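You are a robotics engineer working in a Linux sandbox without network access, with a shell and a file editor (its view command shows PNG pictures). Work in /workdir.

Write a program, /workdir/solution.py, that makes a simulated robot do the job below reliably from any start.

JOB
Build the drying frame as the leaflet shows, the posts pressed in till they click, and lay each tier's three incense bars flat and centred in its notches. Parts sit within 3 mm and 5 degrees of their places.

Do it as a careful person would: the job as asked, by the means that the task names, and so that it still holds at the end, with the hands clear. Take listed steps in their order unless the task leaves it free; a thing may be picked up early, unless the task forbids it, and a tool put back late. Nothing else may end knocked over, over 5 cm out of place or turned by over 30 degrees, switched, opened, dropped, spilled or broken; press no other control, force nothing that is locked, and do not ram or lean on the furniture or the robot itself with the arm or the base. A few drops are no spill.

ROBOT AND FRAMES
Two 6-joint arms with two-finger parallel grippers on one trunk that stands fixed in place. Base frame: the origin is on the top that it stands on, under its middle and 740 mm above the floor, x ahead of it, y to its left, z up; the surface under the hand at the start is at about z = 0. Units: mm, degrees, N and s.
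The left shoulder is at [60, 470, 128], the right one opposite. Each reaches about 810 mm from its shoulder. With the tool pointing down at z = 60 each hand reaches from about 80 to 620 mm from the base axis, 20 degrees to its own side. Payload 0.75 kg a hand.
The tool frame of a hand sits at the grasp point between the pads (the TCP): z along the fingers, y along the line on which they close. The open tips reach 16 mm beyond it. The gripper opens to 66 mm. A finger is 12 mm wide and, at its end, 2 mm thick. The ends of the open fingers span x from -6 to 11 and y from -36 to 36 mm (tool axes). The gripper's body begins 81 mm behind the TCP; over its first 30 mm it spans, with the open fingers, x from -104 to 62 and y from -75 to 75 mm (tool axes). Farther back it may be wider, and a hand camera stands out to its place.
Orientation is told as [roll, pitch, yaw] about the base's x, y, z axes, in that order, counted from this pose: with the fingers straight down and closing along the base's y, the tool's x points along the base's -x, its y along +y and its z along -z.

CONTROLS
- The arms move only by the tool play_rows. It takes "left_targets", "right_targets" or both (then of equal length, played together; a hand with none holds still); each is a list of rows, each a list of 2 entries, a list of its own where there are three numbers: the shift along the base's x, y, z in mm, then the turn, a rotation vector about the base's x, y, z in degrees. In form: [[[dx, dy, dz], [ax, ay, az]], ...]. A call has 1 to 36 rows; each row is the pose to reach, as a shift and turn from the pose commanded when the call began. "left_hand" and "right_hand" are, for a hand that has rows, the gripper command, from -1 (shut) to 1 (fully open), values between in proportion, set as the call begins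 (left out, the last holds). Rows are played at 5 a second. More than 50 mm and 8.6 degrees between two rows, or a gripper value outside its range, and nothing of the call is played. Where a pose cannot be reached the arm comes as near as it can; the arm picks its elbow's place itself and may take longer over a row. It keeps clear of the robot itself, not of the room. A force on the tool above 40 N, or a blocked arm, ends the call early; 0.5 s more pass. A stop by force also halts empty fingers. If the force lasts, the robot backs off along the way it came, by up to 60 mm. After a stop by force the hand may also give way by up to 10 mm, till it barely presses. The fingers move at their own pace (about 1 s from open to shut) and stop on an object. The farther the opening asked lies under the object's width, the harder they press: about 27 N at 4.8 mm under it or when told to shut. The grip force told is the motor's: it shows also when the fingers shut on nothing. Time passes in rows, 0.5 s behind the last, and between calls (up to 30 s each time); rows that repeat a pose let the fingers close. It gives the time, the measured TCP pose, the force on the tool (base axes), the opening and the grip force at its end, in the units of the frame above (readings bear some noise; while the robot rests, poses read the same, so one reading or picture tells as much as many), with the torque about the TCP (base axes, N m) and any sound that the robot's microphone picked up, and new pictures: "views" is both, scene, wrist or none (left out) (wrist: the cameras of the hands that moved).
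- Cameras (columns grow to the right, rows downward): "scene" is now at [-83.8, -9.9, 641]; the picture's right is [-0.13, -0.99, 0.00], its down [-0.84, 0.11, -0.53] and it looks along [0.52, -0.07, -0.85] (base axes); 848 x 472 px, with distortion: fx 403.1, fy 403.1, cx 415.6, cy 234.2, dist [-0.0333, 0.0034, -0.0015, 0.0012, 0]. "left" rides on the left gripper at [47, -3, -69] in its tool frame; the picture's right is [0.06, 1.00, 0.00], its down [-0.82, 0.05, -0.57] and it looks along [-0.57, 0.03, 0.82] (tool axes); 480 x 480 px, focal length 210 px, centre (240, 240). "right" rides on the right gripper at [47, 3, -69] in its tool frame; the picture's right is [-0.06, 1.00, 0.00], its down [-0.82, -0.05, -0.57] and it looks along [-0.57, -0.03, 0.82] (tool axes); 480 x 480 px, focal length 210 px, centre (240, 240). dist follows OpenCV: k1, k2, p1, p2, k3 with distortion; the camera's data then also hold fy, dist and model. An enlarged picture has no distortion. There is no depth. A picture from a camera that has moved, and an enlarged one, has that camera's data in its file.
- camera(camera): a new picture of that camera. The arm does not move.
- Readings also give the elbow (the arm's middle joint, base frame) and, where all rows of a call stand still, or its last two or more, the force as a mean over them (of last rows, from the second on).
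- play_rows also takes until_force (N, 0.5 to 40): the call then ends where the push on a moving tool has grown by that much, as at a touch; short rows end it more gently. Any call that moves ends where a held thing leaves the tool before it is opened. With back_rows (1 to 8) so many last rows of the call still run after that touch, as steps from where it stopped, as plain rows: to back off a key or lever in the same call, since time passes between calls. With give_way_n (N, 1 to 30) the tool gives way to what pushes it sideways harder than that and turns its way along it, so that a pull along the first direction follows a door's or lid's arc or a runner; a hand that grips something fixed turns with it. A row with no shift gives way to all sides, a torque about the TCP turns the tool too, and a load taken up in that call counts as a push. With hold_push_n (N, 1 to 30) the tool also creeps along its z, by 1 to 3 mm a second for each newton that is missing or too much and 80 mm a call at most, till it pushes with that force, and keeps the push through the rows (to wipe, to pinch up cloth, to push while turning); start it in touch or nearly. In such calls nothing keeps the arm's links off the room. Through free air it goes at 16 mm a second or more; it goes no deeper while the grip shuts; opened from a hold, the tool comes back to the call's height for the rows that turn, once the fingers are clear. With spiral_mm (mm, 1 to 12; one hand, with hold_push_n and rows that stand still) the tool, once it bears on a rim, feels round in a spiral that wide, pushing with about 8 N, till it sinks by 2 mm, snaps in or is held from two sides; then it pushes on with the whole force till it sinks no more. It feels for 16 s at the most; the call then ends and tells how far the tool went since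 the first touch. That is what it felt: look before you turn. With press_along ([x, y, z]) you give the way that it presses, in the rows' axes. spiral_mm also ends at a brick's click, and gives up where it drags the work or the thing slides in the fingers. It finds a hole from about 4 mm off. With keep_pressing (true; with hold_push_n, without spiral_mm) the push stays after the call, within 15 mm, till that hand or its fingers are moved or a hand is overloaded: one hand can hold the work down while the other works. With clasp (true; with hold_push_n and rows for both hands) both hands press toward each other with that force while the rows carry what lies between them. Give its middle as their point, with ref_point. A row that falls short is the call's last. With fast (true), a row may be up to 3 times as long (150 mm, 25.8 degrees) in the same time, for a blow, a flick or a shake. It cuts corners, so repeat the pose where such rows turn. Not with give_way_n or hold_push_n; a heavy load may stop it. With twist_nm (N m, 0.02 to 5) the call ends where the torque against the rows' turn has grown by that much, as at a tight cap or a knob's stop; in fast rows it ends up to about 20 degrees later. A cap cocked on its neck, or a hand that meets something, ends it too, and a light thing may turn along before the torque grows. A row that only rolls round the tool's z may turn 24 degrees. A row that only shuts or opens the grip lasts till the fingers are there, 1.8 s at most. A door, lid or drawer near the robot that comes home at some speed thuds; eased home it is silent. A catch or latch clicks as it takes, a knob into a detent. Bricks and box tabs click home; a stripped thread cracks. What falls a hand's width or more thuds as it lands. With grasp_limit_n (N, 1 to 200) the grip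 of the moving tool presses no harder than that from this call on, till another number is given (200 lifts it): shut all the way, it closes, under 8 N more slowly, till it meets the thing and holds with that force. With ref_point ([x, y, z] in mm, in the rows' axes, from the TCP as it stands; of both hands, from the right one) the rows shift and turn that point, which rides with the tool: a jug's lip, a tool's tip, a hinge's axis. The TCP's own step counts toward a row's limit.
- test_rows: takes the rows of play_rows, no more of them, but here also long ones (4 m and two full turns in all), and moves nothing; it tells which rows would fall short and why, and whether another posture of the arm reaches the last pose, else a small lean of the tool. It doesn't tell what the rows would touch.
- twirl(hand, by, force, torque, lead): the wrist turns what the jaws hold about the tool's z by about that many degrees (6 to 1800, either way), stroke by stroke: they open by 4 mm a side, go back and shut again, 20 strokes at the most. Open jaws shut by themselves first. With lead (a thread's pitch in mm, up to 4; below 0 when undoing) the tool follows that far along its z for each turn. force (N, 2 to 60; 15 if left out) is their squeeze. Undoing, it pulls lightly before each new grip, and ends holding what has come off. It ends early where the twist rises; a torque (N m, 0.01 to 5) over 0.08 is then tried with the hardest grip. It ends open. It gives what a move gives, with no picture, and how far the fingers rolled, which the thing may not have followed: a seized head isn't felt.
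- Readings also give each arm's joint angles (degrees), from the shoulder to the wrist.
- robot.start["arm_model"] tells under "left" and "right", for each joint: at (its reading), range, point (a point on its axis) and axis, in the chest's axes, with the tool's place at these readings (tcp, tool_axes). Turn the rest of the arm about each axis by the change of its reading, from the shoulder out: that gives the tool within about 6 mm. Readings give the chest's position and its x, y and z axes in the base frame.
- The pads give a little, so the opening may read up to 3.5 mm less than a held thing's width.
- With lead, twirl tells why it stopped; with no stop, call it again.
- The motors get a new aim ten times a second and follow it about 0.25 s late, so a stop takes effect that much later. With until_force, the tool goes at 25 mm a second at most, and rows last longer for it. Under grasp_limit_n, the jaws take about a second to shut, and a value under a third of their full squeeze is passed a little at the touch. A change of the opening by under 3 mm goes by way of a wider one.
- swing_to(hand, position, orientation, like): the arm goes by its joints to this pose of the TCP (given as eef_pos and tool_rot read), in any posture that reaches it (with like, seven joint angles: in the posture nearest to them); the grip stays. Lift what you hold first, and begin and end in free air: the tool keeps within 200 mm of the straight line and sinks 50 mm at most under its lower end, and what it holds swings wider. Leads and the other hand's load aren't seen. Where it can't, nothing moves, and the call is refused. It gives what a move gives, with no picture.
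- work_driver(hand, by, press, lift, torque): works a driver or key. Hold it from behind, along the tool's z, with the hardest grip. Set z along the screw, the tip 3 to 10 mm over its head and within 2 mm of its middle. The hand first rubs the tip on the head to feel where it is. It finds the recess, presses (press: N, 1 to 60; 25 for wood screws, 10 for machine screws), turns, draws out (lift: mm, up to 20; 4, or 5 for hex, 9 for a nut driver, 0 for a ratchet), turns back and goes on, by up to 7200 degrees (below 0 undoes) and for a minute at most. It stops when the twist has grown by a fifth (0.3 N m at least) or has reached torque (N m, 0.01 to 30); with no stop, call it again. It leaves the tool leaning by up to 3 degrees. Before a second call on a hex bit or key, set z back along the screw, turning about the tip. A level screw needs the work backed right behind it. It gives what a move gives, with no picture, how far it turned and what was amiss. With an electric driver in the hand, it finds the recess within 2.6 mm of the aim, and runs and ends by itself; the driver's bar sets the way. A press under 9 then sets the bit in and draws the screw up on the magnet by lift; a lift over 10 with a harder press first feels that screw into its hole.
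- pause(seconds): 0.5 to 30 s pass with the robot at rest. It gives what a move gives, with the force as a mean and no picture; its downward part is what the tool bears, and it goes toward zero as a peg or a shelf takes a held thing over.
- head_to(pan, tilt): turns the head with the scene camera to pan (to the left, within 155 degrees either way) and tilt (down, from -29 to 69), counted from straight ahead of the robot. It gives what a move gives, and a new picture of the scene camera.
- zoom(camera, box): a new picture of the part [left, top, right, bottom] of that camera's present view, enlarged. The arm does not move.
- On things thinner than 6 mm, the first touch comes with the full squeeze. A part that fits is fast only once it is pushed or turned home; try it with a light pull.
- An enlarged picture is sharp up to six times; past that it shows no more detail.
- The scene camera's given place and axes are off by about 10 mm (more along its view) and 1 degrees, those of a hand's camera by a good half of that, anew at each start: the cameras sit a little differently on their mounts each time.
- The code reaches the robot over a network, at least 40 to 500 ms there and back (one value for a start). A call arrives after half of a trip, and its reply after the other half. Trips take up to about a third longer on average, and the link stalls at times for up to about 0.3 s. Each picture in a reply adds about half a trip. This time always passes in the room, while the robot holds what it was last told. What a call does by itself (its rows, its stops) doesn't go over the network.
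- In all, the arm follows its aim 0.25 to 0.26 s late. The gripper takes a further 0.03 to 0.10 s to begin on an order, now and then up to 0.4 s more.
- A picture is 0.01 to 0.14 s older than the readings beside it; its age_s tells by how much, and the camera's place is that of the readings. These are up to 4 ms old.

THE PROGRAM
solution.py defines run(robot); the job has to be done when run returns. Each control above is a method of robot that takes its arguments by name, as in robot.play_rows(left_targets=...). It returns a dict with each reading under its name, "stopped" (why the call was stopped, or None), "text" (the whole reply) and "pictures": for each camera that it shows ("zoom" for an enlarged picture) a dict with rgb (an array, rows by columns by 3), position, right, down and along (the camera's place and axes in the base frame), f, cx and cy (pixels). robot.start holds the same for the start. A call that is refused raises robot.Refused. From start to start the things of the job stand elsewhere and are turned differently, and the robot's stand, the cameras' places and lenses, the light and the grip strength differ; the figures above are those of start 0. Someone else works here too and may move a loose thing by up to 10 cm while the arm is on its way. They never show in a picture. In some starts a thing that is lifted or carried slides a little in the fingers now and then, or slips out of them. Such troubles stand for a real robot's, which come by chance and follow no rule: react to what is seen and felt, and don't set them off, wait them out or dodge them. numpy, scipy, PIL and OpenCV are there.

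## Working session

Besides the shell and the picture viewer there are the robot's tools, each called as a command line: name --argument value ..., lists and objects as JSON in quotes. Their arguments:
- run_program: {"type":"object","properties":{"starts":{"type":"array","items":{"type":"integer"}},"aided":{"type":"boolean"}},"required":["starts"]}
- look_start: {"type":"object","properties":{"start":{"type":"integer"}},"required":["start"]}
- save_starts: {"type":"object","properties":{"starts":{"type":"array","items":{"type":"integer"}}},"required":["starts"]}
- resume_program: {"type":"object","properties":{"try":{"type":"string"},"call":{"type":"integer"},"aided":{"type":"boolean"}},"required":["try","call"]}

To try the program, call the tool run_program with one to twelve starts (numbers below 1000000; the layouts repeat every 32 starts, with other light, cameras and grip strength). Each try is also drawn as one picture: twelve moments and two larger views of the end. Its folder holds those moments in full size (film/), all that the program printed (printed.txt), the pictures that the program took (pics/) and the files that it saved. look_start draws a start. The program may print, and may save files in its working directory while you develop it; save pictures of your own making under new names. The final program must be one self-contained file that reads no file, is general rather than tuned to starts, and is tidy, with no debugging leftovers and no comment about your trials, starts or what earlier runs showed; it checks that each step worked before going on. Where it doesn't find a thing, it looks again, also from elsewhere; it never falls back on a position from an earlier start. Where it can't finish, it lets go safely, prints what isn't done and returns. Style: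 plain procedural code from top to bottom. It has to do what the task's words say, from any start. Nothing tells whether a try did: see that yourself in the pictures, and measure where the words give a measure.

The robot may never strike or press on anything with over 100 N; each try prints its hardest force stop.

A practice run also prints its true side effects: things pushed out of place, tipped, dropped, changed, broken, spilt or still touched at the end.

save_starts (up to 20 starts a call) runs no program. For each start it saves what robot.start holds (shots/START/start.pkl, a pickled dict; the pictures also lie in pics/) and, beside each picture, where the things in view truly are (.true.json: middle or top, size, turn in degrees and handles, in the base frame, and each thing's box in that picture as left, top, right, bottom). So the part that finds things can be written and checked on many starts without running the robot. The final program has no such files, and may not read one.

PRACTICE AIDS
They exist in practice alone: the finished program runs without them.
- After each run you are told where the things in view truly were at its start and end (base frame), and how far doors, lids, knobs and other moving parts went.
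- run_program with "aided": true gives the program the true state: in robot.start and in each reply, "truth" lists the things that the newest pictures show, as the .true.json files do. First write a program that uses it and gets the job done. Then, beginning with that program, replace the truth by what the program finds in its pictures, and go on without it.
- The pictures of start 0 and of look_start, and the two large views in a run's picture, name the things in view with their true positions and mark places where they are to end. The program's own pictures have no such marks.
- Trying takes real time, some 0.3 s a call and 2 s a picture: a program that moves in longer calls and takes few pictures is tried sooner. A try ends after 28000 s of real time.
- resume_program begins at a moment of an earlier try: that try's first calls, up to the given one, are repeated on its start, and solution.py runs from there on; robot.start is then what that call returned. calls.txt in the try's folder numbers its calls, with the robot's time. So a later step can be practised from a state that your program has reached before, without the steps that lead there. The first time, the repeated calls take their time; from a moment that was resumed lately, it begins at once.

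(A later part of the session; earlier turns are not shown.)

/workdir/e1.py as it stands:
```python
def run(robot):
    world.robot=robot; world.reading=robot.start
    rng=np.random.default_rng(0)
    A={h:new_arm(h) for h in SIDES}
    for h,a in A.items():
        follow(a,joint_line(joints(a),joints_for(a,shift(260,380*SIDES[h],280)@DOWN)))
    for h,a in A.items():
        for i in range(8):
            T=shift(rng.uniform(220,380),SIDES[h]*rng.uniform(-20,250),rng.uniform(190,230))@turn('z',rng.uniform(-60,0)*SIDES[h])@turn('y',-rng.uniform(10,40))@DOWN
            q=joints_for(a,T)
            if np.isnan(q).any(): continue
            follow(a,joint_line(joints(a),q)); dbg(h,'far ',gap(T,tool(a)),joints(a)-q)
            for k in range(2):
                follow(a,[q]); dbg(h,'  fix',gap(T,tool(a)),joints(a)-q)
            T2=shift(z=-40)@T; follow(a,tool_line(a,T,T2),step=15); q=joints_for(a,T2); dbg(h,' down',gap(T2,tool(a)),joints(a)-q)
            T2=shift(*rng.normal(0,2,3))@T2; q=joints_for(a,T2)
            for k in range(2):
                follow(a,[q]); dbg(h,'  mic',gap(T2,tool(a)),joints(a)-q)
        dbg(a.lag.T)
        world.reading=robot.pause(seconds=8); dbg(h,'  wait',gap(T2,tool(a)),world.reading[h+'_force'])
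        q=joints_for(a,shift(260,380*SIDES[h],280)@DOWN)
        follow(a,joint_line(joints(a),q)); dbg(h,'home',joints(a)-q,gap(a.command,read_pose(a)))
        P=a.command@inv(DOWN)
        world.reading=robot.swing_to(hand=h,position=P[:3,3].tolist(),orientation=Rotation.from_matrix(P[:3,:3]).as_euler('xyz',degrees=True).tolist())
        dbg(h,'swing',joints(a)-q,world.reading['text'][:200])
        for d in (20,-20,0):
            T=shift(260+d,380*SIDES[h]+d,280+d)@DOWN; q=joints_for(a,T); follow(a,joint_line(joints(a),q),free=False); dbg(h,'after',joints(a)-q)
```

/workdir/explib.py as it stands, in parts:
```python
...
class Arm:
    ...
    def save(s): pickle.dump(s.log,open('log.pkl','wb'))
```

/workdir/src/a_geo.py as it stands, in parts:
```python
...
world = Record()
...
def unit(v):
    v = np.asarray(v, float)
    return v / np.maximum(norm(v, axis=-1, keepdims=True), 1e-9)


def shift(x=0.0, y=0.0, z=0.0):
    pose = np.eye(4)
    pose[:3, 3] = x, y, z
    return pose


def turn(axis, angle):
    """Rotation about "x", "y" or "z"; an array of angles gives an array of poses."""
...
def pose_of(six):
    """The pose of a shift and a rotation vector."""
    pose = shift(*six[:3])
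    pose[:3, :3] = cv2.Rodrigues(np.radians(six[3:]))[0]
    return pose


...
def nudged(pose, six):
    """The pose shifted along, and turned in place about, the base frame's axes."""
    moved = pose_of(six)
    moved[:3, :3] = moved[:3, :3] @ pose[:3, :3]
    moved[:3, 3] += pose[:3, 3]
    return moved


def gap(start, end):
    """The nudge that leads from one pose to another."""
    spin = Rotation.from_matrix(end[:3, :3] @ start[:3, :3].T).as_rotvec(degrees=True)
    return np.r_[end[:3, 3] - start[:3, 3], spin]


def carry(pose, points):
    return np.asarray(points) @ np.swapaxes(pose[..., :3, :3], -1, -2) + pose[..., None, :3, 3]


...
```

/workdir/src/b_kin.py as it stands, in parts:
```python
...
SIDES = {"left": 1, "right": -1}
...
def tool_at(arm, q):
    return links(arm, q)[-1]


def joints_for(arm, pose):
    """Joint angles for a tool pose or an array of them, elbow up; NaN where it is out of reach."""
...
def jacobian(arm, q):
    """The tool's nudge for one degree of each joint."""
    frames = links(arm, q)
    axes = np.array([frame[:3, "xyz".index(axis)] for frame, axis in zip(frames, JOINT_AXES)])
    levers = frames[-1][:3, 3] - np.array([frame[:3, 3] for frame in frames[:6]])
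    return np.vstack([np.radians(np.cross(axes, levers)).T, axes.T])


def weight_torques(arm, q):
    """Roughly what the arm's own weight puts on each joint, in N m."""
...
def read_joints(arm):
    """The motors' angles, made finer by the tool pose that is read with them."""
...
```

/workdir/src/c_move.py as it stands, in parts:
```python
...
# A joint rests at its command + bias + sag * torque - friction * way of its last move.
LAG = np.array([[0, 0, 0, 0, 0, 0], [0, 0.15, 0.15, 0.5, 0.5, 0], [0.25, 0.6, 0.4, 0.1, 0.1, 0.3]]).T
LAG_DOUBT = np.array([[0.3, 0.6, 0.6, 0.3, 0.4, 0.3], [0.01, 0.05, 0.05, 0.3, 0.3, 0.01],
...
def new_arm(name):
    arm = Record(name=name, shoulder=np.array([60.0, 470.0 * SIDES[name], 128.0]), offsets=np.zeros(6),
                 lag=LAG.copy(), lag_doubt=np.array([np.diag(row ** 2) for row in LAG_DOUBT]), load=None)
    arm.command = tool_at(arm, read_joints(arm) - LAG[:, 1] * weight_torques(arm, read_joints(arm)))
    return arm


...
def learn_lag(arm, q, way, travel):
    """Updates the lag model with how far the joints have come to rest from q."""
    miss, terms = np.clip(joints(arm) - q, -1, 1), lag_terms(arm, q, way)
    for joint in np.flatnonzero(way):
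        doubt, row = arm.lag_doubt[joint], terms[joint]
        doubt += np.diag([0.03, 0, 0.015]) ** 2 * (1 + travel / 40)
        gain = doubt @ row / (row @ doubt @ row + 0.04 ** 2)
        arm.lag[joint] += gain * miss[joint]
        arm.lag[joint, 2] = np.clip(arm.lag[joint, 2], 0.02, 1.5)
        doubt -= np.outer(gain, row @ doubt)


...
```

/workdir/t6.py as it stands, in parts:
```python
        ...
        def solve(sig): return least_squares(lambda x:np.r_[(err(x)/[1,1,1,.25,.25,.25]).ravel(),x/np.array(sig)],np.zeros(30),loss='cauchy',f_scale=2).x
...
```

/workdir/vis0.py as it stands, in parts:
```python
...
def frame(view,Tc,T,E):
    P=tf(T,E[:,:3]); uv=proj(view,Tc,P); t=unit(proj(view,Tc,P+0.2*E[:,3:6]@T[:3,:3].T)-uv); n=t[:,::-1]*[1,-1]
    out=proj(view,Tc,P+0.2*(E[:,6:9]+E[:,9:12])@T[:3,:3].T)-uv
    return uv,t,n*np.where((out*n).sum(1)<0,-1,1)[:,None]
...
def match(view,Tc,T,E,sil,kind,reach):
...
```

```bash
cd /workdir; head -32 runs/008_start0/dbg.txt | cut -c1-150; sed -n '43,58p' runs/008_start0/dbg.txt | cut -c1-250;  tail -22 runs/008_start0/dbg.txt | cut -c1-200
```

```text
[3 11.8] left far  [-0.29  0.18 -2.5   0.36  0.29  0.02] [-0.01  0.25 -0.01 -0.04  0.22 -0.03]
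[4 13.5] left   fix [-0.16 -0.24 -2.01  0.26  0.07 -0.17] [-0.03  0.22  0.01 -0.02  0.03  0.18]
[5 15.0] left   fix [ 1.29  0.1  -0.73  0.09 -0.12  0.  ] [ 0.1   0.15 -0.05  0.1  -0.08  0.1 ]
[6 17.4] left  down [-0.69 -1.05  0.79 -0.21 -0.1   0.1 ] [-0.19 -0.05 -0.    0.23 -0.19 -0.45]
[7 19.1] left   mic [-0.82 -0.87 -0.2   0.17 -0.01 -0.13] [-0.18  0.12 -0.18  0.19  0.2  -0.14]
[8 20.6] left   mic [-0.31 -0.26 -0.14  0.01 -0.21 -0.18] [-0.09 -0.02  0.1   0.17 -0.18  0.05]
[9 23.9] left far  [-0.16 -0.15  0.57 -0.04 -0.25  0.03] [-0.15 -0.14  0.06  0.21 -0.19 -0.18]
[10 25.5] left   fix [-0.45 -0.92 -2.22  0.25  0.27 -0.31] [-0.13  0.33  0.03 -0.07  0.05  0.21]
[11 27.1] left   fix [ 0.7   1.52  1.08 -0.08 -0.15  0.39] [ 0.21 -0.24  0.04  0.16 -0.02 -0.24]
[12 29.6] left  down [ 0.34  0.14 -1.91  0.08  0.41  0.06] [ 0.17  0.32  0.01 -0.28  0.1   0.19]
[13 31.3] left   mic [-0.07  0.28 -0.24  0.06  0.2   0.03] [ 0.08  0.06 -0.06 -0.04  0.21 -0.01]
[14 32.8] left   mic [ 0.55  0.5   0.36  0.08 -0.05  0.25] [-0.01 -0.04 -0.06  0.35 -0.   -0.44]
[15 35.9] left far  [-1.48  0.93  2.62 -0.56  0.15  0.19] [ 0.13 -0.57  0.32 -0.46 -0.08 -0.04]
[16 37.6] left   fix [ 1.78 -0.46  1.61 -0.01 -0.29 -0.37] [ 0.08  0.15 -0.48  0.13  0.13  0.46]
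[17 39.2] left   fix [-0.81  0.29 -1.27  0.25  0.3  -0.18] [-0.01  0.12  0.03 -0.11  0.22  0.18]
[18 41.8] left  down [-0.01  0.29 -0.46  0.14  0.01  0.06] [-0.02  0.05  0.01  0.1   0.07 -0.09]
[19 43.4] left   mic [0.18 0.64 0.47 0.2  0.14 0.15] [ 0.05  0.07 -0.23  0.04  0.4  -0.09]
[20 44.9] left   mic [ 1.05 -0.49  0.34 -0.13 -0.18  0.02] [ 0.04  0.06 -0.12  0.06 -0.15  0.  ]
[21 48.2] left far  [ 0.59 -0.33 -1.67  0.1  -0.07 -0.3 ] [ 0.05  0.06  0.26  0.07 -0.38  0.18]
[22 49.7] left   fix [-0.12 -0.94 -0.76 -0.31 -0.06 -0.15] [-0.02 -0.06  0.25 -0.03 -0.49 -0.13]
[23 51.2] left   fix [-0.04  0.94 -0.48  0.14 -0.09  0.1 ] [-0.02 -0.08  0.23  0.17  0.02 -0.14]
[24 53.7] left  down [-0.34  1.09  0.62  0.09 -0.03  0.1 ] [-0.02 -0.16  0.12  0.07  0.17 -0.06]
[25 55.6] left   mic [-0.34  0.58  0.12  0.18  0.19  0.07] [ 0.03  0.01 -0.11 -0.17  0.3   0.15]
[26 57.0] left   mic [-0.25  0.19  0.32 -0.05  0.1   0.08] [ 0.02 -0.05 -0.03 -0.12  0.08  0.  ]
[27 60.3] left far  [ 0.85 -2.19  0.88 -0.25 -0.07 -0.08] [ 0.02  0.27 -0.35 -0.08 -0.19  0.08]
[28 62.0] left   fix [-0.73  1.74  0.    0.19 -0.01  0.03] [-0.04 -0.26  0.2   0.11  0.23 -0.05]
[29 63.5] left   fix [ 0.91 -1.68 -1.11 -0.01  0.02 -0.13] [ 0.06  0.38 -0.13 -0.08 -0.28  0.17]
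[30 66.0] left  down [-0.5  -0.36  0.86 -0.17 -0.    0.1 ] [-0.11 -0.1  -0.04  0.01  0.02 -0.22]
[31 67.6] left   mic [ 0.15  0.79 -0.59  0.09  0.03 -0.12] [ 0.13 -0.05  0.14 -0.1  -0.04  0.3 ]
[32 69.1] left   mic [-0.23  0.11 -0.61  0.05 -0.03  0.1 ] [-0.1   0.02  0.1   0.17 -0.05 -0.28]
[33 72.0] left far  [-1.01  0.2   1.84 -0.16 -0.29  0.02] [-0.2  -0.32  0.16  0.27 -0.09 -0.26]
[34 73.5] left   fix [-0.33  0.59 -0.18  0.23  0.13 -0.02] [ 0.    0.03 -0.07 -0.03  0.3   0.08]
[45 94.7] left far  [-1.63  0.62 -1.5   0.12  0.11  0.23] [-0.22 -0.16  0.41  0.19 -0.11 -0.51]
[46 96.4] left   fix [-0.06 -1.18 -0.22  0.13  0.05  0.05] [-0.21  0.24 -0.22  0.17  0.1  -0.32]
[47 98.1] left   fix [-0.14 -0.2  -1.09  0.15  0.09  0.03] [-0.08  0.14  0.03  0.08 -0.01 -0.13]
[48 100.6] left  down [ 1.02  0.68  1.27 -0.28 -0.18  0.05] [ 0.27 -0.22  0.05 -0.18 -0.15  0.3 ]
[49 102.3] left   mic [-0.34 -0.36 -0.43 -0.07  0.26  0.14] [ 0.02  0.09 -0.02 -0.22  0.05 -0.07]
[50 103.8] left   mic [ 0.87  0.64  0.17  0.23 -0.33 -0.09] [-0.02 -0.02 -0.02  0.44 -0.02 -0.07]
[50 103.8] [[-0.1   0.25  0.2   0.22 -0.19 -0.23]
 [ 0.    0.14  0.11  1.45  0.72 -0.  ]
 [ 0.28  0.44  0.57  0.26  0.14  0.13]]
[51 112.4] left   wait [ 0.88  0.27  0.57  0.15 -0.37 -0.1 ] [0.6, -0.6, 0.6]
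[52 116.4] left home [ 0.13 -0.3   0.07 -0.18  0.13  0.21] [-1.04  0.49 -4.42  0.35  0.76  0.05]
[53 117.3] left swing [ 0.1  -0.31  0.08 -0.09  0.16  0.31] time_s: 117.3
left_eef_pos: [258.5, 380.7, 280.7]
left_tool_rot: [-0.1, -0.1, -0.2]
left_force: [0.1, 0.7, -0.1]
left_wrist_torque: [-0.02, 0.02, -0.01]
[100 211.7] right   fix [ 0.41 -1.8  -0.9  -0.38  0.05 -0.04] [-0.11 -0.04  0.18 -0.09  0.21 -0.11]
[101 213.2] right   fix [-0.74  0.57 -0.63 -0.32  0.08 -0.  ] [ 0.17  0.25 -0.24 -0.09  0.34  0.11]
[102 215.7] right  down [-0.28 -0.12  1.59  0.24 -0.09  0.02] [ 0.02 -0.24  0.04  0.01 -0.05  0.01]
[103 217.4] right   mic [ 0.98 -0.24  0.01  0.13 -0.04 -0.13] [-0.14 -0.03  0.05  0.01 -0.16  0.01]
[104 218.9] right   mic [-0.09 -0.07 -0.37  0.01  0.03 -0.03] [-0.   -0.    0.07  0.02 -0.06  0.03]
[104 218.9] [[-0.13  0.34  0.09 -0.1  -0.04 -0.01]
 [ 0.    0.13  0.16  1.14  0.24  0.  ]
 [ 0.34  0.53  0.36  0.07  0.21  0.17]]
[105 227.5] right   wait [-0.02  0.04 -0.17  0.06  0.03 -0.03] [-0.2, 0.8, 0.5]
[106 231.6] right home [ 0.36 -0.47  0.13 -0.2  -0.07  0.1 ] [-1.14 -0.48 -4.56 -0.55  0.6   0.07]
[107 232.5] right swing [ 0.36 -0.47  0.13 -0.2  -0.07  0.1 ] time_s: 232.5
left_eef_pos: [260.2, 379.7, 281.0]
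left_tool_rot: [-0.2, 0.0, 0.1]
left_force: [0.0, -0.6, -0.2]
left_wrist_torque: [-0.02, 0.03, -0.01]
left_width: 65.7
left_finger_force: 0.0
left_joi
[108 234.6] right after [ 0.09  0.27 -0.11  0.19  0.2  -0.02]
[109 237.1] right after [-0.16  0.14 -0.42  0.23  0.06  0.06]
[110 239.2] right after [-0.16  0.24  0.1   0.41  0.14 -0.2 ]
[110 239.2] real 214.61 cpu 3.30
```

```bash
cd /workdir; cat > dev.py <<'E'
import pickle,glob,sys,json
OFFLINE=True
exec(''.join(open(f).read() for f in sorted(glob.glob('/workdir/src/*.py')))+open('/workdir/dev_head.py').read())
from PIL import Image
def load(d):
    d=sorted(glob.glob(f'/workdir/runs/{d}*'))[0]; f=open(d+'/log.pkl','rb'); out=[]
    while True:
        try: out.append(pickle.load(f))
        except Exception: return out
def unpack(r):
    r=dict(r); r['pictures']={c:dict(p,rgb=cv2.imdecode(np.frombuffer(p['rgb'],np.uint8),1)) for c,p in r.get('pictures',{}).items()}; return r
def sheet(ims,cols,fn='/workdir/tmp/a.png',scale=1):
    ims=[Image.fromarray(i) if isinstance(i,np.ndarray) else i for i in ims]
    w=int(max(i.size[0] for i in ims)*scale);h=int(max(i.size[1] for i in ims)*scale)
    S=Image.new('RGB',(w*cols,h*((len(ims)+cols-1)//cols)))
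    for i,im in enumerate(ims): S.paste(im.resize((int(im.size[0]*scale),int(im.size[1]*scale)),Image.LANCZOS),((i%cols)*w,(i//cols)*h))
    S.save(fn)
E
cat > t12.py <<'E'
exec(open('dev.py').read())
L=load('008')
for n,k,r in L[3:14]: print(r['time_s'],r['right_joint angles'],r['right_eef_pos'],r['right_tool_rot'],r['right_force'])
world.reading=L[0][2]; a=new_arm('left'); C=a.command
for i,(n,k,r) in enumerate(L[1:30]):
    if 'left_targets' not in k: continue
    P=[nudged(C,np.ravel(x)) for x in k['left_targets']]; C=P[-1]; world.reading=r
    q=read_joints(a); print(i+1,len(P),'q',q,'rest',q-joints_for(a,P[-1]),'edge',q-joints_for(a,P[-2]),r['left_force'])
E
python3 t12.py
```

```text
11.8 [24.4, -25.6, 0.0, 105.1, -0.2, 100.6, 24.1] [259.6, -379.9, 279.6] [-0.1, -0.1, 0.2] [0.4, -0.5, -0.5]
13.5 [24.4, -25.6, 0.0, 105.1, -0.2, 100.6, 24.1] [259.7, -379.9, 279.6] [-0.1, -0.1, 0.2] [-0.2, -0.3, 0.7]
15.0 [24.4, -25.6, 0.0, 105.1, -0.2, 100.6, 24.1] [259.7, -379.9, 279.6] [-0.1, -0.1, 0.2] [0.1, -0.4, 0.0]
17.4 [24.4, -25.6, 0.0, 105.1, -0.2, 100.6, 24.1] [259.7, -379.9, 279.5] [-0.1, -0.1, 0.2] [-0.9, 0.4, 0.5]
19.1 [24.4, -25.6, 0.0, 105.1, -0.2, 100.6, 24.1] [259.7, -379.9, 279.5] [-0.2, -0.1, 0.2] [0.1, -0.7, -0.1]
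20.6 [24.4, -25.6, 0.0, 105.1, -0.2, 100.6, 24.1] [259.7, -379.9, 279.5] [-0.2, -0.1, 0.2] [0.2, -0.7, 0.4]
23.9 [24.4, -25.6, 0.0, 105.1, -0.2, 100.6, 24.1] [259.7, -380.0, 279.4] [-0.2, -0.1, 0.2] [0.8, 0.3, -0.4]
25.5 [24.4, -25.6, 0.0, 105.1, -0.2, 100.5, 24.1] [259.7, -380.0, 279.4] [-0.2, -0.1, 0.2] [-0.4, 0.2, 0.5]
27.1 [24.4, -25.6, 0.0, 105.1, -0.2, 100.5, 24.1] [259.7, -380.0, 279.4] [-0.2, -0.1, 0.2] [-0.7, -0.4, 0.7]
29.6 [24.4, -25.6, 0.0, 105.1, -0.2, 100.5, 24.1] [259.8, -380.0, 279.3] [-0.2, -0.1, 0.2] [0.2, -0.2, 1.1]
31.3 [24.4, -25.6, 0.0, 105.1, -0.2, 100.5, 24.1] [259.8, -380.0, 279.3] [-0.2, -0.1, 0.2] [0.4, -0.8, -0.1]
1 13 q [-24.28 -25.61 104.87  -0.01 100.55 -24.24] rest [-0.05  0.22  0.52 -0.03 -0.04 -0.01] edge [-0.3   0.82  0.12 -0.13 -0.14 -0.31] [0.8, -0.9, 0.1]
3 18 q [-57.55   5.52  97.2   -1.25  43.36   2.06] rest [-0.05  1.02  0.57 -0.04  0.39 -0.04] edge [ 0.2   0.43  0.97  0.06  0.49 -0.34] [-0.2, -0.1, 0.5]
4 5 q [-57.57   5.49  97.22  -1.23  43.17   2.27] rest [-0.08  1.15  0.58 -0.04  0.34  0.15] edge [-0.08  1.64  0.58 -0.13  0.52 -0.16] [1.2, 0.5, 0.0]
5 4 q [-57.44   5.41  97.16  -1.11  43.06   2.19] rest [0.05 1.18 0.52 0.07 0.25 0.15] edge [-0.2   1.78  0.52 -0.02  0.43  0.44] [0.7, -0.3, 0.1]
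6 9 q [-57.73   7.3  102.42  -1.18  35.66   1.91] rest [-0.19  1.06  0.55  0.24  0.1  -0.34] edge [ 0.02  0.43  0.15  0.31  0.28 -0.67] [0.1, -0.4, -0.1]
7 5 q [-57.41   7.03 102.45  -1.51  36.29   2.7 ] rest [-0.27  1.2   0.37  0.31  0.39 -0.25] edge [-0.43  1.84 -0.02  0.45  0.25 -0.69] [1.4, -2.1, -0.4]
8 4 q [-57.33   6.89 102.72  -1.53  35.91   2.88] rest [-0.27  1.11  0.57  0.38  0.11 -0.12] edge [-0.48  1.79  0.14  0.55  0.17 -0.59] [0.5, -0.8, -0.6]
9 13 q [-36.11 -23.5  121.51 -17.76  49.8   31.36] rest [-0.36  0.33  0.6   0.59 -0.03 -0.33] edge [-0.59  1.    0.18  0.78 -0.05 -0.79] [-1.3, -0.3, 0.7]
10 4 q [-36.1  -23.02 121.48 -18.03  50.05  31.74] rest [-0.44  0.69  0.61  0.46  0.1  -0.06] edge [-0.69  0.03  1.02  0.68  0.03 -0.55] [0.0, 0.0, 0.0]
11 5 q [-35.76 -23.6  121.49 -17.81  49.97  31.29] rest [-0.17  0.28  0.64  0.66  0.04 -0.41] edge [-0.44  0.82  1.06  0.45  0.1   0.06] [-0.8, 0.8, 0.2]
12 9 q [-35.79 -21.31 127.91 -20.84  42.37  35.46] rest [-0.11  0.76  0.61  0.29  0.14 -0.09] edge [ 0.14  0.27  0.18  0.44  0.18 -0.46] [0.6, 0.0, -0.7]
13 5 q [-36.45 -21.26 127.87 -20.34  41.97  34.7 ] rest [-0.11  0.66  0.54  0.38  0.3  -0.2 ] edge [0.2  0.66 0.11 0.3  0.37 0.13] [0.0, 0.3, -1.0]
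14 4 q [-36.53 -21.36 127.88 -19.95  41.76  34.26] rest [-0.16  0.57  0.51  0.76  0.18 -0.64] edge [ 0.16  0.97  0.08  0.66  0.28 -0.64] [0.5, 0.2, 0.7]
15 12 q [-50.22  11.09  80.88   2.53  77.26 -16.15] rest [-0.03  0.74  0.86 -0.13 -0.06 -0.24] edge [ 0.29  0.34  1.3  -0.17 -0.15  0.09] [-1.6, 1.0, -0.2]
16 5 q [-50.28  11.81  80.07   3.13  77.47 -15.64] rest [-0.    1.04  0.24  0.11  0.1   0.24] edge [ 0.34  0.57  0.77  0.03 -0.02 -0.07] [0.0, -0.7, 0.5]
17 5 q [-50.36  11.78  80.59   2.89  77.57 -15.92] rest [-0.05  1.08  0.54 -0.06  0.26  0.19] edge [0.3  1.54 0.08 0.01 0.35 0.36] [0.6, -0.7, -0.4]
18 9 q [-50.37  12.52  87.11   3.21  70.07 -16.6 ] rest [-0.07  1.08  0.52  0.1   0.21 -0.  ] edge [-0.07  0.58  0.08  0.07  0.38  0.21] [0.2, -0.3, -0.2]
19 5 q [-50.13  13.05  86.02   3.11  70.74 -16.4 ] rest [ 0.    1.14  0.29  0.09  0.58 -0.05] edge [-0.35  0.65  0.73  0.11  0.39 -0.24] [-0.8, 0.8, -1.4]
20 4 q [-50.14  13.03  86.13   3.13  70.19 -16.31] rest [ 0.02  1.15  0.29  0.12  0.21 -0.  ] edge [ 0.35  1.63 -0.09  0.15  0.28 -0.22] [0.0, -0.1, -1.0]
21 13 q [-67.75  10.98  81.13  28.72  76.41 -70.3 ] rest [ 0.04  1.15  0.61 -0.37 -0.15  0.18] edge [ 0.38  1.64  1.02 -0.41 -0.18  0.4 ] [0.6, -1.7, -0.1]
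22 4 q [-67.82  10.86  81.12  28.63  76.3  -70.61] rest [-0.    1.06  0.75 -0.42 -0.48 -0.03] edge [ 0.35  1.57  1.21 -0.39 -0.6   0.24] [0.3, -0.5, 1.4]
23 4 q [-67.82  10.84  81.11  28.82  76.81 -70.63] rest [-0.01  1.01  0.85 -0.24 -0.19 -0.1 ] edge [-0.36  0.52  1.34 -0.26 -0.38 -0.35] [-0.5, -1.5, 0.4]
24 9 q [-67.82  11.51  87.63  29.79  70.51 -74.3 ] rest [-0.03  0.9   0.83 -0.26 -0.06 -0.09] edge [-0.38  0.38  0.3  -0.28  0.12  0.2 ] [0.0, 0.2, 0.2]
25 5 q [-67.82  12.09  86.92  29.55  70.73 -74.09] rest [ 0.01  1.    0.66 -0.46  0.15  0.09] edge [ 0.37  0.45  1.15 -0.44  0.39 -0.18] [-0.8, 0.1, -0.2]
26 4 q [-67.82  12.02  87.    29.59  70.52 -74.24] rest [ 0.02  0.95  0.69 -0.5   0.07  0.01] edge [ 0.38  0.95  0.23 -0.52  0.36  0.25] [-1.4, 1.1, -1.1]
27 13 q [-63.58 -16.42 113.96  10.39  59.66 -25.6 ] rest [ 0.02  0.78  0.38 -0.12  0.04  0.09] edge [-0.35  1.33 -0.08 -0.07  0.34 -0.14] [-0.4, -2.0, 1.3]
28 5 q [-63.64 -16.95 114.51  10.58  60.08 -25.73] rest [-0.03  0.42  0.73  0.02  0.33  0.01] edge [ 0.34  1.04  0.2  -0.02  0.05  0.23] [0.2, 1.0, -1.1]
29 4 q [-63.53 -16.31 114.18  10.4   59.57 -25.51] rest [ 0.06  0.94  0.49 -0.12 -0.07  0.21] edge [-0.3   0.36  1.   -0.1   0.13  0.  ] [0.1, -2.0, 0.7]
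```

```bash
cd /workdir; cat > t13.py <<'E'
exec(open('dev.py').read())
out=pickle.load(open('tmp/cal.pkl','rb'))
def mount(h):
    s=-SIDES[h]; return shift(47,2.8*s,-67.8)@turn('z',3.45*s)@turn('y',-35.1)@turn('z',90)
for s in out:
  for h in SIDES:
    a=Record(name=h,shoulder=np.array([60,470*SIDES[h],128.])); D=[d for d in out[s] if d[0]==h and d[4]>0.6]
    Q1=[];Q2=[];E=[]
    for d in D:
        world.reading=d[1]; q=read_joints(a); Q1.append(q); Q2.append(joints_for(a,d[2]@inv(mount(h)))); E.append(gap(tool_at(a,q),d[2]@inv(mount(h))))
    print(s,h,len(D),'cam-vs-read',np.mean(E,0),np.std(E,0),np.std(np.array(Q1)-Q2,0))
    for name,Q in (('read',Q1),('cam ',Q2)):
        G=[weight_torques(a,q) for q in Q]
        sig=np.array([3]*6+[2]*6+[5]*3+[1]*3+[1,1,1e-3,1e-3,1e-3,1])
        def err(x): return np.array([gap(d[3],pose_of(x[18:])@tool_at(a,q+x[:6]+x[6:12]*g)@mount(h)@pose_of(x[12:18])) for d,q,g in zip(D,Q,G)])
        r=least_squares(lambda x:np.r_[(err(x)/[1,1,1,.25,.25,.25]).ravel(),x/sig],np.zeros(24),loss='cauchy')
        print('   ',name,np.median(np.abs(err(r.x)),0)*1.48,r.x[6:12])
E
python3 t13.py
```

```text
0 left 18 cam-vs-read [ 0.16  0.15 -0.12 -0.06  0.07 -0.03] [0.2  0.24 0.15 0.02 0.03 0.02] [0.05 0.03 0.05 0.07 0.08 0.1 ]
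    read [0.85 1.01 0.85 0.12 0.13 0.12] [-0.    0.   -0.18 -0.16  0.29 -0.01]
    cam  [0.88 0.71 0.8  0.21 0.13 0.11] [-0.   -0.01 -0.19 -0.17  0.2  -0.01]
0 right 22 cam-vs-read [-0.27  1.03  0.1  -0.07  0.07 -0.03] [0.25 0.23 0.18 0.03 0.03 0.02] [0.06 0.12 0.21 0.1  0.16 0.13]
    read [3.2  0.73 1.44 0.17 0.43 0.14] [ 0.   -0.05  0.41 -0.26 -0.71 -0.03]
    cam  [3.16 0.81 1.41 0.16 0.42 0.13] [-0.   -0.05  0.4  -0.31 -0.66 -0.03]
3 left 18 cam-vs-read [-0.06  0.25  0.1  -0.11  0.   -0.02] [0.26 0.15 0.12 0.02 0.03 0.02] [0.04 0.03 0.06 0.05 0.04 0.08]
    read [1.15 0.86 1.8  0.22 0.17 0.15] [-0.   -0.01 -0.33  0.27  0.79 -0.  ]
    cam  [0.84 0.94 1.67 0.19 0.2  0.17] [-0.   -0.01 -0.4   0.34  0.81 -0.01]
3 right 21 cam-vs-read [-1.07 -0.04  0.25 -0.11  0.01 -0.02] [0.2  0.19 0.15 0.02 0.03 0.03] [0.07 0.08 0.08 0.09 0.09 0.1 ]
    read [0.52 0.93 0.68 0.16 0.16 0.08] [-0.    0.02  0.15  0.24 -0.03  0.05]
    cam  [0.63 1.07 0.54 0.16 0.17 0.08] [-0.    0.01  0.11  0.18 -0.06  0.04]
7 left 21 cam-vs-read [-0.56 -0.23 -0.14  0.06  0.02 -0.07] [0.23 0.14 0.16 0.03 0.03 0.03] [0.03 0.05 0.1  0.04 0.06 0.04]
    read [1.14 1.   0.95 0.2  0.15 0.07] [ 0.    0.04  0.04 -0.15  0.05 -0.08]
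    cam  [1.15 0.96 0.85 0.19 0.13 0.08] [-0.    0.04  0.02 -0.22  0.07 -0.08]
7 right 19 cam-vs-read [ 1.13 -0.75  0.04  0.04  0.02 -0.07] [0.2  0.17 0.1  0.02 0.03 0.02] [0.07 0.1  0.11 0.06 0.1  0.09]
    read [0.46 0.58 0.43 0.11 0.07 0.04] [ 0.    0.01 -0.5   0.11 -0.08  0.02]
    cam  [0.54 0.57 0.47 0.13 0.12 0.06] [ 0.    0.01 -0.5   0.1  -0.07  0.05]
```

```bash
cd /workdir; cat > t12.py <<'E'
exec(open('dev.py').read())
L=load('008')
for h in SIDES:
    world.reading=L[0][2]; a=new_arm(h); C=a.command; D=[]
    for i,(n,k,r) in enumerate(L[1:]):
        if n=='swing_to' and k['hand']==h: break
        if h+'_targets' not in k: continue
        P=[nudged(C,np.ravel(x)) for x in k[h+'_targets']]; C=P[-1]; world.reading=r
        q=read_joints(a); e=joints_for(a,P[-2]); rest=joints_for(a,P[-1]); way=np.where(np.abs(e-rest)>1e-3,np.sign(e-rest),0)
        D.append((q-e,way,weight_torques(a,q),np.full(6,len(P)),q))
    D=np.array(D); R=np.zeros((len(D),6))
    for j in range(6):
        m=D[:,1,j]!=0; X=np.c_[np.ones(len(D)),D[:,2,j],-D[:,1,j]]; c=np.linalg.lstsq(X[m],D[m,0,j],rcond=1e-6)[0]; R[:,j]=D[:,0,j]-X@c
        print(h,j,c,'sd long',R[m&(D[:,3,j]>6),j].std().round(3),'short',R[m&(D[:,3,j]<=6),j].std().round(3),'autocorr',np.corrcoef(R[1:,j],R[:-1,j])[0,1].round(2))
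    print(np.corrcoef(R.T)); E=np.array([jacobian(a,d[4])@r for d,r in zip(D,R)]); print('cart',E.std(0)); print(np.corrcoef(E.T))
E
python3 t12.py
```

```text
left 0 [-0.07  0.    0.32] sd long 0.103 short 0.119 autocorr 0.22
left 1 [0.21 0.14 0.49] sd long 0.146 short 0.159 autocorr 0.12
left 2 [ 1.64 -0.27  0.51] sd long 0.146 short 0.124 autocorr 0.12
left 3 [0.18 1.42 0.12] sd long 0.154 short 0.191 autocorr 0.05
left 4 [-0.04  0.52  0.16] sd long 0.119 short 0.174 autocorr 0.29
left 5 [-0.07 10.9   0.22] sd long 0.189 short 0.229 autocorr 0.22
[[ 1.   -0.08 -0.23 -0.42  0.18  0.76]
 [-0.08  1.   -0.35 -0.01  0.16  0.01]
 [-0.23 -0.35  1.    0.26 -0.52 -0.24]
 [-0.42 -0.01  0.26  1.   -0.21 -0.52]
 [ 0.18  0.16 -0.52 -0.21  1.    0.23]
 [ 0.76  0.01 -0.24 -0.52  0.23  1.  ]]
cart [0.68 0.64 1.1  0.18 0.17 0.13]
[[ 1.    0.28  0.07  0.2  -0.43 -0.21]
 [ 0.28  1.    0.09  0.4  -0.25  0.01]
 [ 0.07  0.09  1.   -0.65 -0.56 -0.01]
 [ 0.2   0.4  -0.65  1.    0.28 -0.17]
 [-0.43 -0.25 -0.56  0.28  1.    0.16]
 [-0.21  0.01 -0.01 -0.17  0.16  1.  ]]
right 0 [0.   0.   0.38] sd long 0.143 short 0.121 autocorr 0.29
right 1 [0.31 0.13 0.42] sd long 0.155 short 0.137 autocorr 0.04
right 2 [0.5  0.04 0.43] sd long 0.151 short 0.161 autocorr 0.41
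right 3 [-0.27  1.55  0.1 ] sd long 0.142 short 0.143 autocorr 0.06
right 4 [-0.06  0.34  0.09] sd long 0.164 short 0.181 autocorr 0.06
right 5 [  0.1  -70.03   0.25] sd long 0.141 short 0.195 autocorr 0.26
[[ 1.   -0.06  0.01 -0.58  0.06  0.57]
 [-0.06  1.   -0.33  0.01  0.17  0.04]
 [ 0.01 -0.33  1.   -0.29 -0.39  0.2 ]
 [-0.58  0.01 -0.29  1.    0.07 -0.67]
 [ 0.06  0.17 -0.39  0.07  1.   -0.19]
 [ 0.57  0.04  0.2  -0.67 -0.19  1.  ]]
cart [0.6  0.75 1.07 0.2  0.13 0.13]
[[ 1.   -0.05 -0.05  0.16  0.12 -0.39]
 [-0.05  1.    0.3   0.54 -0.3   0.3 ]
 [-0.05  0.3   1.    0.67 -0.39  0.11]
 [ 0.16  0.54  0.67  1.   -0.42  0.05]
 [ 0.12 -0.3  -0.39 -0.42  1.   -0.26]
 [-0.39  0.3   0.11  0.05 -0.26  1.  ]]
```

```bash
cd /workdir; python3 - <<'E'
import re
s=open('src/c_move.py').read()
s=s.replace("[0, 0.15, 0.15, 0.5, 0.5, 0], [0.25, 0.6, 0.4, 0.1, 0.1, 0.3]","[0, 0.14, 0.12, 1.3, 0.45, 0], [0.3, 0.5, 0.45, 0.1, 0.12, 0.25]")
s=s.replace("np.diag([0.03, 0, 0.015]) ** 2 * (1 + travel / 40)","np.diag([0.02, 0, 0.008]) ** 2 * (1 + travel / 40)").replace("0.04 ** 2","0.13 ** 2")
open('src/c_move.py','w').write(s)
E
cat > src/d_shapes.py <<'E'
# ---------------------------------------------------------------- the things and their edges

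# Hue ranges in degrees, in a plane of log colour ratios that is set by the blue of the table.
HUES = {"table": (110, 180), "green": (-140, -90), "yellow": (-90, -68.5), "wood": (-68.5, -52),
        "brown": (-52, -29), "red": (-29, 5)}
COLOURS = list(HUES) + ["dark"]
CORNERS = np.array([[x, y, z] for x in (-1, 1) for y in (-1, 1) for z in (-1, 1)], float)


def edge(start, end, face1, face2, crease=1.0, step=3.0):
    """Points along an edge. A row holds the point, its direction, the normals of the two faces that
    meet there, and how well the edge shows when it is not on the outline."""
    start, end = np.array(start, float), np.array(end, float)
    count = max(1, round(norm(end - start) / step))
    points = start + np.outer((np.arange(count) + 0.5) / count, end - start)
    return np.c_[points, np.tile(np.r_[unit(end - start), unit(face1), unit(face2), crease], (count, 1))]


def ring(x, y, z, radius, face1, face2, count=20):
    """A level circular edge; its faces' normals are given as (outward, upward)."""
    angle = (np.arange(count) + 0.5) * 2 * np.pi / count
    out, up = np.c_[np.cos(angle), np.sin(angle), 0 * angle], np.array([0, 0, 1.0])
    return np.c_[[x, y, z] + radius * out, np.cross(up, out), face1[0] * out + face1[1] * up,
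                 face2[0] * out + face2[1] * up, np.ones(count)]


def prism(profile, width, step=3.0):
    """The edges of a counter-clockwise (x, z) profile that is drawn out along y."""
    points = np.insert(np.array(profile, float), 1, 0, axis=1)
    ways = np.roll(points, -1, 0) - points
    faces, half, edges = np.cross([0, 1, 0], ways), np.array([0, width / 2, 0]), []
    for i, point in enumerate(points):
        edges += [edge(point + side, point + ways[i] + side, faces[i], side, step=step) for side in (half, -half)]
        if faces[i - 1] @ ways[i] < 0:
            edges.append(edge(point - half, point + half, faces[i - 1], faces[i], step=step))
    return np.vstack(edges)


def placed_edges(pose, edges):
    directions = edges[:, 3:12].reshape(-1, 3, 3) @ pose[:3, :3].T
    return np.c_[carry(pose, edges[:, :3]), directions.reshape(-1, 9), edges[:, 12:]]


def shape(colour, size, edges, blocks=None):
    """Blocks are the (middle, size) of the boxes that hide what lies behind the thing."""
    blocks = np.array(blocks or [((0, 0, 0), size)], float)
    return Record(colour=colour, size=np.array(size, float), blocks=blocks,
                  edges=np.c_[edges, np.full(len(edges), COLOURS.index(colour))])


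def slab_shape(colour, length, width, height, holes=(), foot=0.0, step=3.0):
    x, z = length / 2, height / 2
    edges = [prism([(-x, foot - z), (x, foot - z), (x, z), (-x, z)], width, step)]
    edges += [ring(hx, hy, z - 1.7, 6.17, (-0.7, 0.7), (-0.7, 0.7)) for hx, hy in holes]
    blocks = [((0, 0, foot / 2 - bool(holes)), (length, width, height - foot - 2 * bool(holes)))]
    return shape(colour, (length, width, height), np.vstack(edges), blocks)


def rail_shape():
    profile = [(-74.3, -14), (74.3, -14), (74.3, 14)]
    for x in NOTCHES[::-1]:
        profile += [(x + 11.8, 14), (x + 9, 10.9), (x + 9, 1), (x - 9, 1), (x - 9, 10.9), (x - 11.8, 14)]
    edges = [prism(profile + [(-74.3, 14)], 22)]
    edges += [ring(x, 0, 12.7, 6.5, (-0.7, 0.7), (-0.7, 0.7)) for x in (-HOLE_X, HOLE_X)]
    teeth = [((x, 0, -1), (length, 22, 26)) for x, length in ((-59, 30), (-17, 14), (17, 14), (59, 30))]
    return shape("wood", (148, 22, 28), np.vstack(edges), teeth + [((0, 0, -6.5), (148, 22, 15))])


def post_shape():
    end, edges = POST_LENGTH / 2, []
    for angle in range(0, 360, 15):
        before, middle, after = turn("z", angle + np.array([-7.5, 0, 7.5]))[:, :3, 0]
        edges.append(edge(6 * middle - [0, 0, end - 2], 6 * middle + [0, 0, end - 2], before, after, crease=0))
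    for up in (-1, 1):
        edges += [ring(0, 0, up * (end - 2), 6, (1, 0), (0.7, 0.7 * up), 28),
                  ring(0, 0, up * end, 4, (0, up), (0.7, 0.7 * up), 28)]
    edges = placed_edges(turn("y", 90), np.vstack(edges))
    edges[:, 12] *= 0.5
    return shape("wood", (POST_LENGTH, 12, 12), edges, [((0, 0, 0), (POST_LENGTH - 1, 8.6, 8.6))])


HOLE_X, HOLE_Y, NOTCHES, POST_LENGTH = 63.0, 60.0, (-34.0, 0.0, 34.0), 108.0
HOLES = [(x, y) for y in (-HOLE_Y, HOLE_Y) for x in (HOLE_X, -HOLE_X)]
TIERS = ("green", "red", "yellow")
SHAPES = {"base": slab_shape("brown", 172, 200, 24, HOLES, foot=3, step=4), "rail": rail_shape(),
          "holder": slab_shape("brown", 190, 50, 24), "post": post_shape(),
          **{colour: slab_shape(colour, 165, 15, 11) for colour in TIERS}}


def finger_shape(width):
    """The edges of the finger ends that a hand's camera sees, in the tool frame."""
    points = np.array([[12.96, 13.13, -10], [7.84, 1.54, 15.87], [7.84, 0, 15.87], [-0.85, 0, 15.87], [-7.0, 0, 5]])
    faces = [[1, 0.5, 0.5], [1, 0, 0.5], [0, -1, 0], [-0.3, -1, 0]]
    edges = [edge((start + [0, width / 2, 0]) * side, (end + [0, width / 2, 0]) * side, face * side, [0, 0, 0], step=1.2)
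             for side in np.array([[1, 1, 1], [1, -1, 1]]) for start, end, face in zip(points, points[1:], faces)]
    return shape("dark", (0, 0, 0), np.vstack(edges))


E
cat > src/e_see.py <<'E'
# ---------------------------------------------------------------- fitting models to pictures

def guess(pose, doubt, parts=()):
    """A pose to be refined by pictures. Doubt is the spread of a shift and turn in its own frame, as six
    numbers or a matrix; parts are the (shape, pose in that frame) that move with it."""
    doubt = np.diag(doubt) if np.ndim(doubt) == 1 else doubt
    edges = np.vstack([placed_edges(at, part.edges) for part, at in parts] or [np.zeros((0, 14))])
    return Record(first=pose, pose=pose, doubt=np.array(doubt, float), steps=np.zeros(6), parts=parts, edges=edges)


def set_steps(body, steps):
    body.steps, body.pose = steps, body.first @ pose_of(body.doubt @ steps)


def told_pose(picture):
    pose = shift(*picture["position"])
    pose[:3, :3] = Rotation.from_matrix(np.c_[picture["right"], picture["down"], picture["along"]]).as_matrix()
    return pose


def make_view(camera, picture, pose, doubt):
    """Sorts a picture's pixels by colour and readies it for edge finding."""
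    rgb = picture["rgb"].astype(np.float32)
    log = np.log(cv2.GaussianBlur(rgb, (0, 0), 0.8) + 4)
    warm, cold = log[..., 0] - log[..., 1], log[..., 2] - log[..., 1]
    blue = (cold - warm > 0.22) & (log[..., 1] > 3.7)
    if camera not in world.casts and blue.mean() > 0.05:
        world.casts[camera] = np.median(warm[blue]) + 0.2, np.median(cold[blue]) - 0.12
    cast = world.casts.get(camera, (0, 0))
    warm, cold = warm - cast[0], cold - cast[1]
    hue, strength = np.degrees(np.arctan2(cold, warm)), np.hypot(warm, cold)
    masks = {name: (low <= hue) & (hue < high) & (strength > (0.08 if name == "table" else 0.2))
             for name, (low, high) in HUES.items()}
    masks["dark"] = (log.mean(-1) < 4.05) & (strength < 0.17)
    pale = masks["wood"] | masks["yellow"]
    layers = np.vstack([pale if name in ("wood", "yellow") else masks[name] for name in COLOURS])
    smooth = cv2.GaussianBlur(rgb, (0, 0), 0.6)
    contrast = np.dstack([0.6 * smooth.mean(-1), 1.5 * (smooth[..., [0, 2]] - smooth[..., [1]])])
    return Record(masks=masks, layers=cv2.GaussianBlur(layers.astype(np.float32), (0, 0), 0.8), contrast=contrast,
                  rgb=picture["rgb"],  #D
                  f=picture["f"], centre=np.array([picture["cx"], picture["cy"]]) - 0.5,
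                  size=np.array(rgb.shape[1::-1]), eye=guess(pose, doubt))


def project(view, points):
    local = carry(inv(view.eye.pose), points)
    return local[..., :2] / np.maximum(local[..., 2:], 1) * view.f + view.centre


def sample(image, pixels):
    return cv2.remap(image, pixels.astype(np.float32), None, cv2.INTER_LINEAR, borderMode=cv2.BORDER_REPLICATE)


def colour_at(view, layers, colours, pixels):
    """How much each row of pixels has of its colour."""
    pixels = np.clip(pixels, 0, view.size - 1)
    pixels[..., 1] += view.size[1] * np.reshape(colours, (-1, 1))
    return sample(layers, pixels)


def blocks_of(parts):
    """The hiding boxes of (shape, pose) pairs, a little shrunk so that they spare their own edges."""
    return [(pose @ shift(*middle), size / 2 - 0.3) for part, pose in parts for middle, size in part.blocks]


def hidden(eye, points, blocks):
    result = np.zeros(len(points), bool)
    for pose, half in blocks:
        start = (points - pose[:3, 3]) @ pose[:3, :3]
        ray = (eye - points) @ pose[:3, :3] + 1e-9
        one, other = (-half - start) / ray, (half - start) / ray
        near, far = np.minimum(one, other).max(1), np.maximum(one, other).min(1)
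        result |= (half > 0).all() & (near < far) & (far > 0) & (near < 1)
    return result


def edges_in_view(view, body, blocks):
    """The body's edge points that the view shows, and how they move in it with the body and the camera."""
    eye = view.eye.pose[:3, 3]
    edges = placed_edges(body.pose, body.edges)
    sight = unit(eye - edges[:, :3])
    facing = np.c_[(sight * edges[:, 6:9]).sum(1), (sight * edges[:, 9:12]).sum(1)]
    two_faced = edges[:, 9:12].any(1)
    rim = facing.min(1) < 0.03
    pixels = project(view, edges[:, :3])
    keep = ((facing.max(1) > 0.03) | ~two_faced) & (rim | (edges[:, 12] > 0))
    keep &= ((pixels > 3) & (pixels < view.size - 4)).all(1) & ((edges[:, :3] - eye) @ view.eye.pose[:3, 2] > 15)
    keep[keep] = ~hidden(eye, edges[keep, :3], blocks)
    edges, pixels, rim, own = edges[keep], pixels[keep], rim[keep], body.edges[keep, :3]
    along = unit(project(view, edges[:, :3] + 0.2 * edges[:, 3:6]) - pixels)
    across = along[:, ::-1] * [1, -1]
    outward = project(view, edges[:, :3] + 0.2 * (edges[:, 6:9] + edges[:, 9:12])) - pixels
    across *= np.where((outward * across).sum(1) < 0, -1, 1)[:, None]
    local = carry(inv(view.eye.pose), edges[:, :3])
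    pull = np.c_[across, -(across * local[:, :2]).sum(1) / local[:, 2]] * view.f / local[:, 2:]
    own_pull = pull @ (inv(view.eye.pose) @ body.pose)[:3, :3]
    return Record(pixels=pixels, along=along, across=across, rim=rim, colours=edges[:, 13],
                  by_body=np.c_[own_pull, np.radians(np.cross(own, own_pull))] @ body.doubt,
                  by_eye=-np.c_[pull, np.radians(np.cross(local, pull))] @ view.eye.doubt)


def match_edges(view, seen, reach):
    """For each model point: how far across its edge the best real edge lies, and how much to trust it."""
    offsets = np.arange(-reach - 1.5, reach + 1.51, 0.5)
    across = seen.across[:, None]
    lines = seen.pixels[:, None] + across * offsets[:, None]
    profile = sum(sample(view.contrast, lines + seen.along[:, None] * side) for side in (-1.2, 0, 1.2)) / 3
    slope = norm(profile[:, 4:] - profile[:, :-4], axis=2)
    before, here, after, offsets, lines = slope[:, :-2], slope[:, 1:-1], slope[:, 2:], offsets[3:-3], lines[:, 3:-3]
    inside, outside = (colour_at(view, view.layers, seen.colours, lines + side * across) for side in (-3, 3))
    likely = np.where(seen.rim[:, None], (0.05 + 0.95 * inside) * (1 - 0.6 * outside), 0.03 + 0.47 * inside * outside)
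    robot = colour_at(view, view.layers, np.full(len(lines), COLOURS.index("dark")), lines + 3 * across)
    likely *= (1 - 0.8 * robot * seen.rim[:, None]) * (here >= before) * (here > after)
    best = np.arange(len(lines)), np.argmax(likely * np.sqrt(here) * np.exp(-0.5 * (offsets / reach) ** 2), 1)
    bend = np.minimum(before[best] - 2 * here[best] + after[best], -1e-6)
    miss = offsets[best[1]] + 0.25 * np.clip((before[best] - after[best]) / bend, -1, 1)
    return miss, likely[best] * np.clip((here[best] - 3) / 12, 0, 1)


def search(view, body, blocks):
    """Tries many poses within the doubt, ever more finely, for an outline that hugs the body's colour."""
    random, spread = np.random.default_rng(0), 1.2
    for _ in range(6):
        seen = edges_in_view(view, body, blocks)
        rim = np.flatnonzero(seen.rim)
        rim = rim[::len(rim) // 120 + 1]
        if len(rim) < 8:
            return
        slopes = np.c_[seen.by_body, seen.by_eye][rim]
        scatter = spread * np.sqrt((slopes ** 2).sum(1).mean())
        if scatter < 1.5:
            return
        _, gains, ways = np.linalg.svd(slopes, full_matrices=False)
        ways = ways[gains > 0.08 * gains[0]]
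        trials = random.normal(size=(3000, len(ways))) @ ways * spread * np.linspace(0, 1, 3000)[:, None] ** 0.3
        margin = np.clip(scatter / 4, 2, 10)
        layers = cv2.GaussianBlur(view.layers, (0, 0), margin / 1.5)
        moved = slopes @ trials.T
        inside, outside = (colour_at(view, layers, seen.colours[rim], seen.pixels[rim, None]
                                     + (moved + side)[..., None] * seen.across[rim, None]) for side in (-margin, margin))
        trials += np.r_[body.steps, view.eye.steps]
        best = trials[np.argmax((inside - outside).sum(0) - 0.3 * (trials ** 2).sum(1))]
        set_steps(body, best[:6])
        set_steps(view.eye, best[6:])
        spread /= 2


def fit(views, bodies, others=(), reaches=(6, 4, 3, 2)):
    """Moves bodies and cameras within their doubts till the models' edges lie on the pictures' edges.
    Each body gets its match (0 to 1) and the share of its outline that was in sight, both per view.
    Returns the certainty (inverse covariance) of all the steps."""
    def blocks():
        return blocks_of([(part, body.pose @ at) for body in bodies for part, at in body.parts] + list(others))

    for body in bodies:
        search(views[0], body, blocks())
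    moving = list(bodies) + [view.eye for view in views]
    for reach in reaches:
        slopes, misses, trusts, boxes = [], [], [], blocks()
        for b, body in enumerate(bodies):
            body.match, body.shown = np.zeros((2, len(views)))
            for v, view in enumerate(views):
                seen = edges_in_view(view, body, boxes)
                if not len(seen.pixels):
                    continue
                miss, trust = match_edges(view, seen, reach)
                slope = np.zeros((len(miss), len(moving), 6))
                slope[:, b], slope[:, len(bodies) + v] = seen.by_body, seen.by_eye
                slopes.append(slope.reshape(len(miss), -1))
                misses.append(miss)
                trusts.append(trust)
                body.match[v], body.shown[v] = judge(view, seen, miss, trust)
                body.__dict__.setdefault("dots", {})[v] = seen.pixels, (np.abs(miss) < 1.5) & (trust > 0.1)  #D
        steps = np.concatenate([each.steps for each in moving])
        certainty, change = np.eye(len(steps)), np.zeros(len(steps))
        if not slopes:
            break
        slope, miss, trust = np.vstack(slopes), np.concatenate(misses), np.concatenate(trusts)
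        for scale in reach * np.array([1, 0.6, 0.4, 0.3, 0.25, 0.25]):
            weight = trust / (1 + ((slope @ change - miss) / scale) ** 2) ** 2 / (reach / 2) ** 2
            certainty = slope.T @ (slope * weight[:, None]) + np.eye(len(steps))
            change = np.linalg.solve(certainty, slope.T @ (weight * miss) - steps)
        for each, new in zip(moving, (steps + change).reshape(-1, 6)):
            set_steps(each, new)
    return certainty


def judge(view, seen, miss, trust):
    """The share of the outline that lies on real edges, and how many of its points the robot leaves free."""
    dark = np.full(len(miss), COLOURS.index("dark"))
    behind_robot = colour_at(view, view.layers, dark, seen.pixels[:, None] + 3 * seen.across[:, None])[:, 0] > 0.5
    free = seen.rim & ~behind_robot
    return ((np.abs(miss) < 1.5) & (trust > 0.15))[free].sum() / max(free.sum(), 8), free.sum()


E
cat >> dev_head.py <<'E'
def paint(view,bodies,v=0,scale=1):
    im=cv2.resize(view.rgb,None,fx=scale,fy=scale,interpolation=cv2.INTER_CUBIC)
    for b in bodies:
        if v in getattr(b,'dots',{}):
            for u,g in zip(*b.dots[v]):
                u=(u+.5)*scale-.5; cv2.circle(im,(int(u[0]*8),int(u[1]*8)),6,(0,255,0) if g else (255,0,255),-1,cv2.LINE_AA,3)
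    return im
E
cat > t14.py <<'E'
exec(open('dev.py').read())
def mount(h):
    s=-SIDES[h]; return shift(47,2.8*s,-67.8)@turn('z',3.45*s)@turn('y',-35.1)@turn('z',90)
L=pickle.load(open('runs/007_start7/log.pkl','rb')); ims=[]
world.casts={}
for h in SIDES: make_view(h,L[0][1]['pictures'][h],np.eye(4),np.zeros(6))
for e in L:
    if e[0] in('fzleft','fzright') and e[2][e[0][2:]+'_width']>5:
        h=e[0][2:]; w=e[2][h+'_width']; p=e[1]['pictures']['zoom']
        v=make_view(h,p,mount(h),[4,4,4,.35,.35,.35]); b=guess(np.eye(4),np.zeros(6),[(finger_shape(w),np.eye(4))])
        fit([v],[b]); print(h,w,gap(mount(h),v.eye.pose),b.match,b.shown,p['f'],p['cx']); ims.append(paint(v,[b]))
sheet(ims[1:4]+ims[5:8],3)
E
python3 t14.py
```

```text
left 65.9 [-2.09 -3.67 -0.39  0.06 -0.13 -0.06] [0.8] [60.] 457.2 240.0
left 45.9 [-2.   -3.75 -0.32  0.02 -0.19 -0.06] [0.84] [77.] 457.2 240.0
left 26.1 [-1.68 -3.84 -1.06  0.03 -0.19 -0.09] [0.87] [84.] 457.2 240.0
left 9.9 [-1.94 -3.73 -0.46  0.03 -0.19 -0.03] [0.86] [84.] 457.2 240.0
right 66.0 [-1.19 -4.89 -0.1   0.04  0.01  0.06] [0.5] [60.] 457.2 240.0
right 45.7 [-1.45 -4.88  0.34  0.05  0.02  0.03] [0.61] [74.] 457.2 240.0
right 25.9 [-1.25 -4.91 -0.1   0.02  0.02  0.06] [0.76] [83.] 457.2 240.0
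right 10.0 [-0.81 -4.99 -1.09 -0.02  0.02  0.08] [0.86] [84.] 457.2 240.0
```

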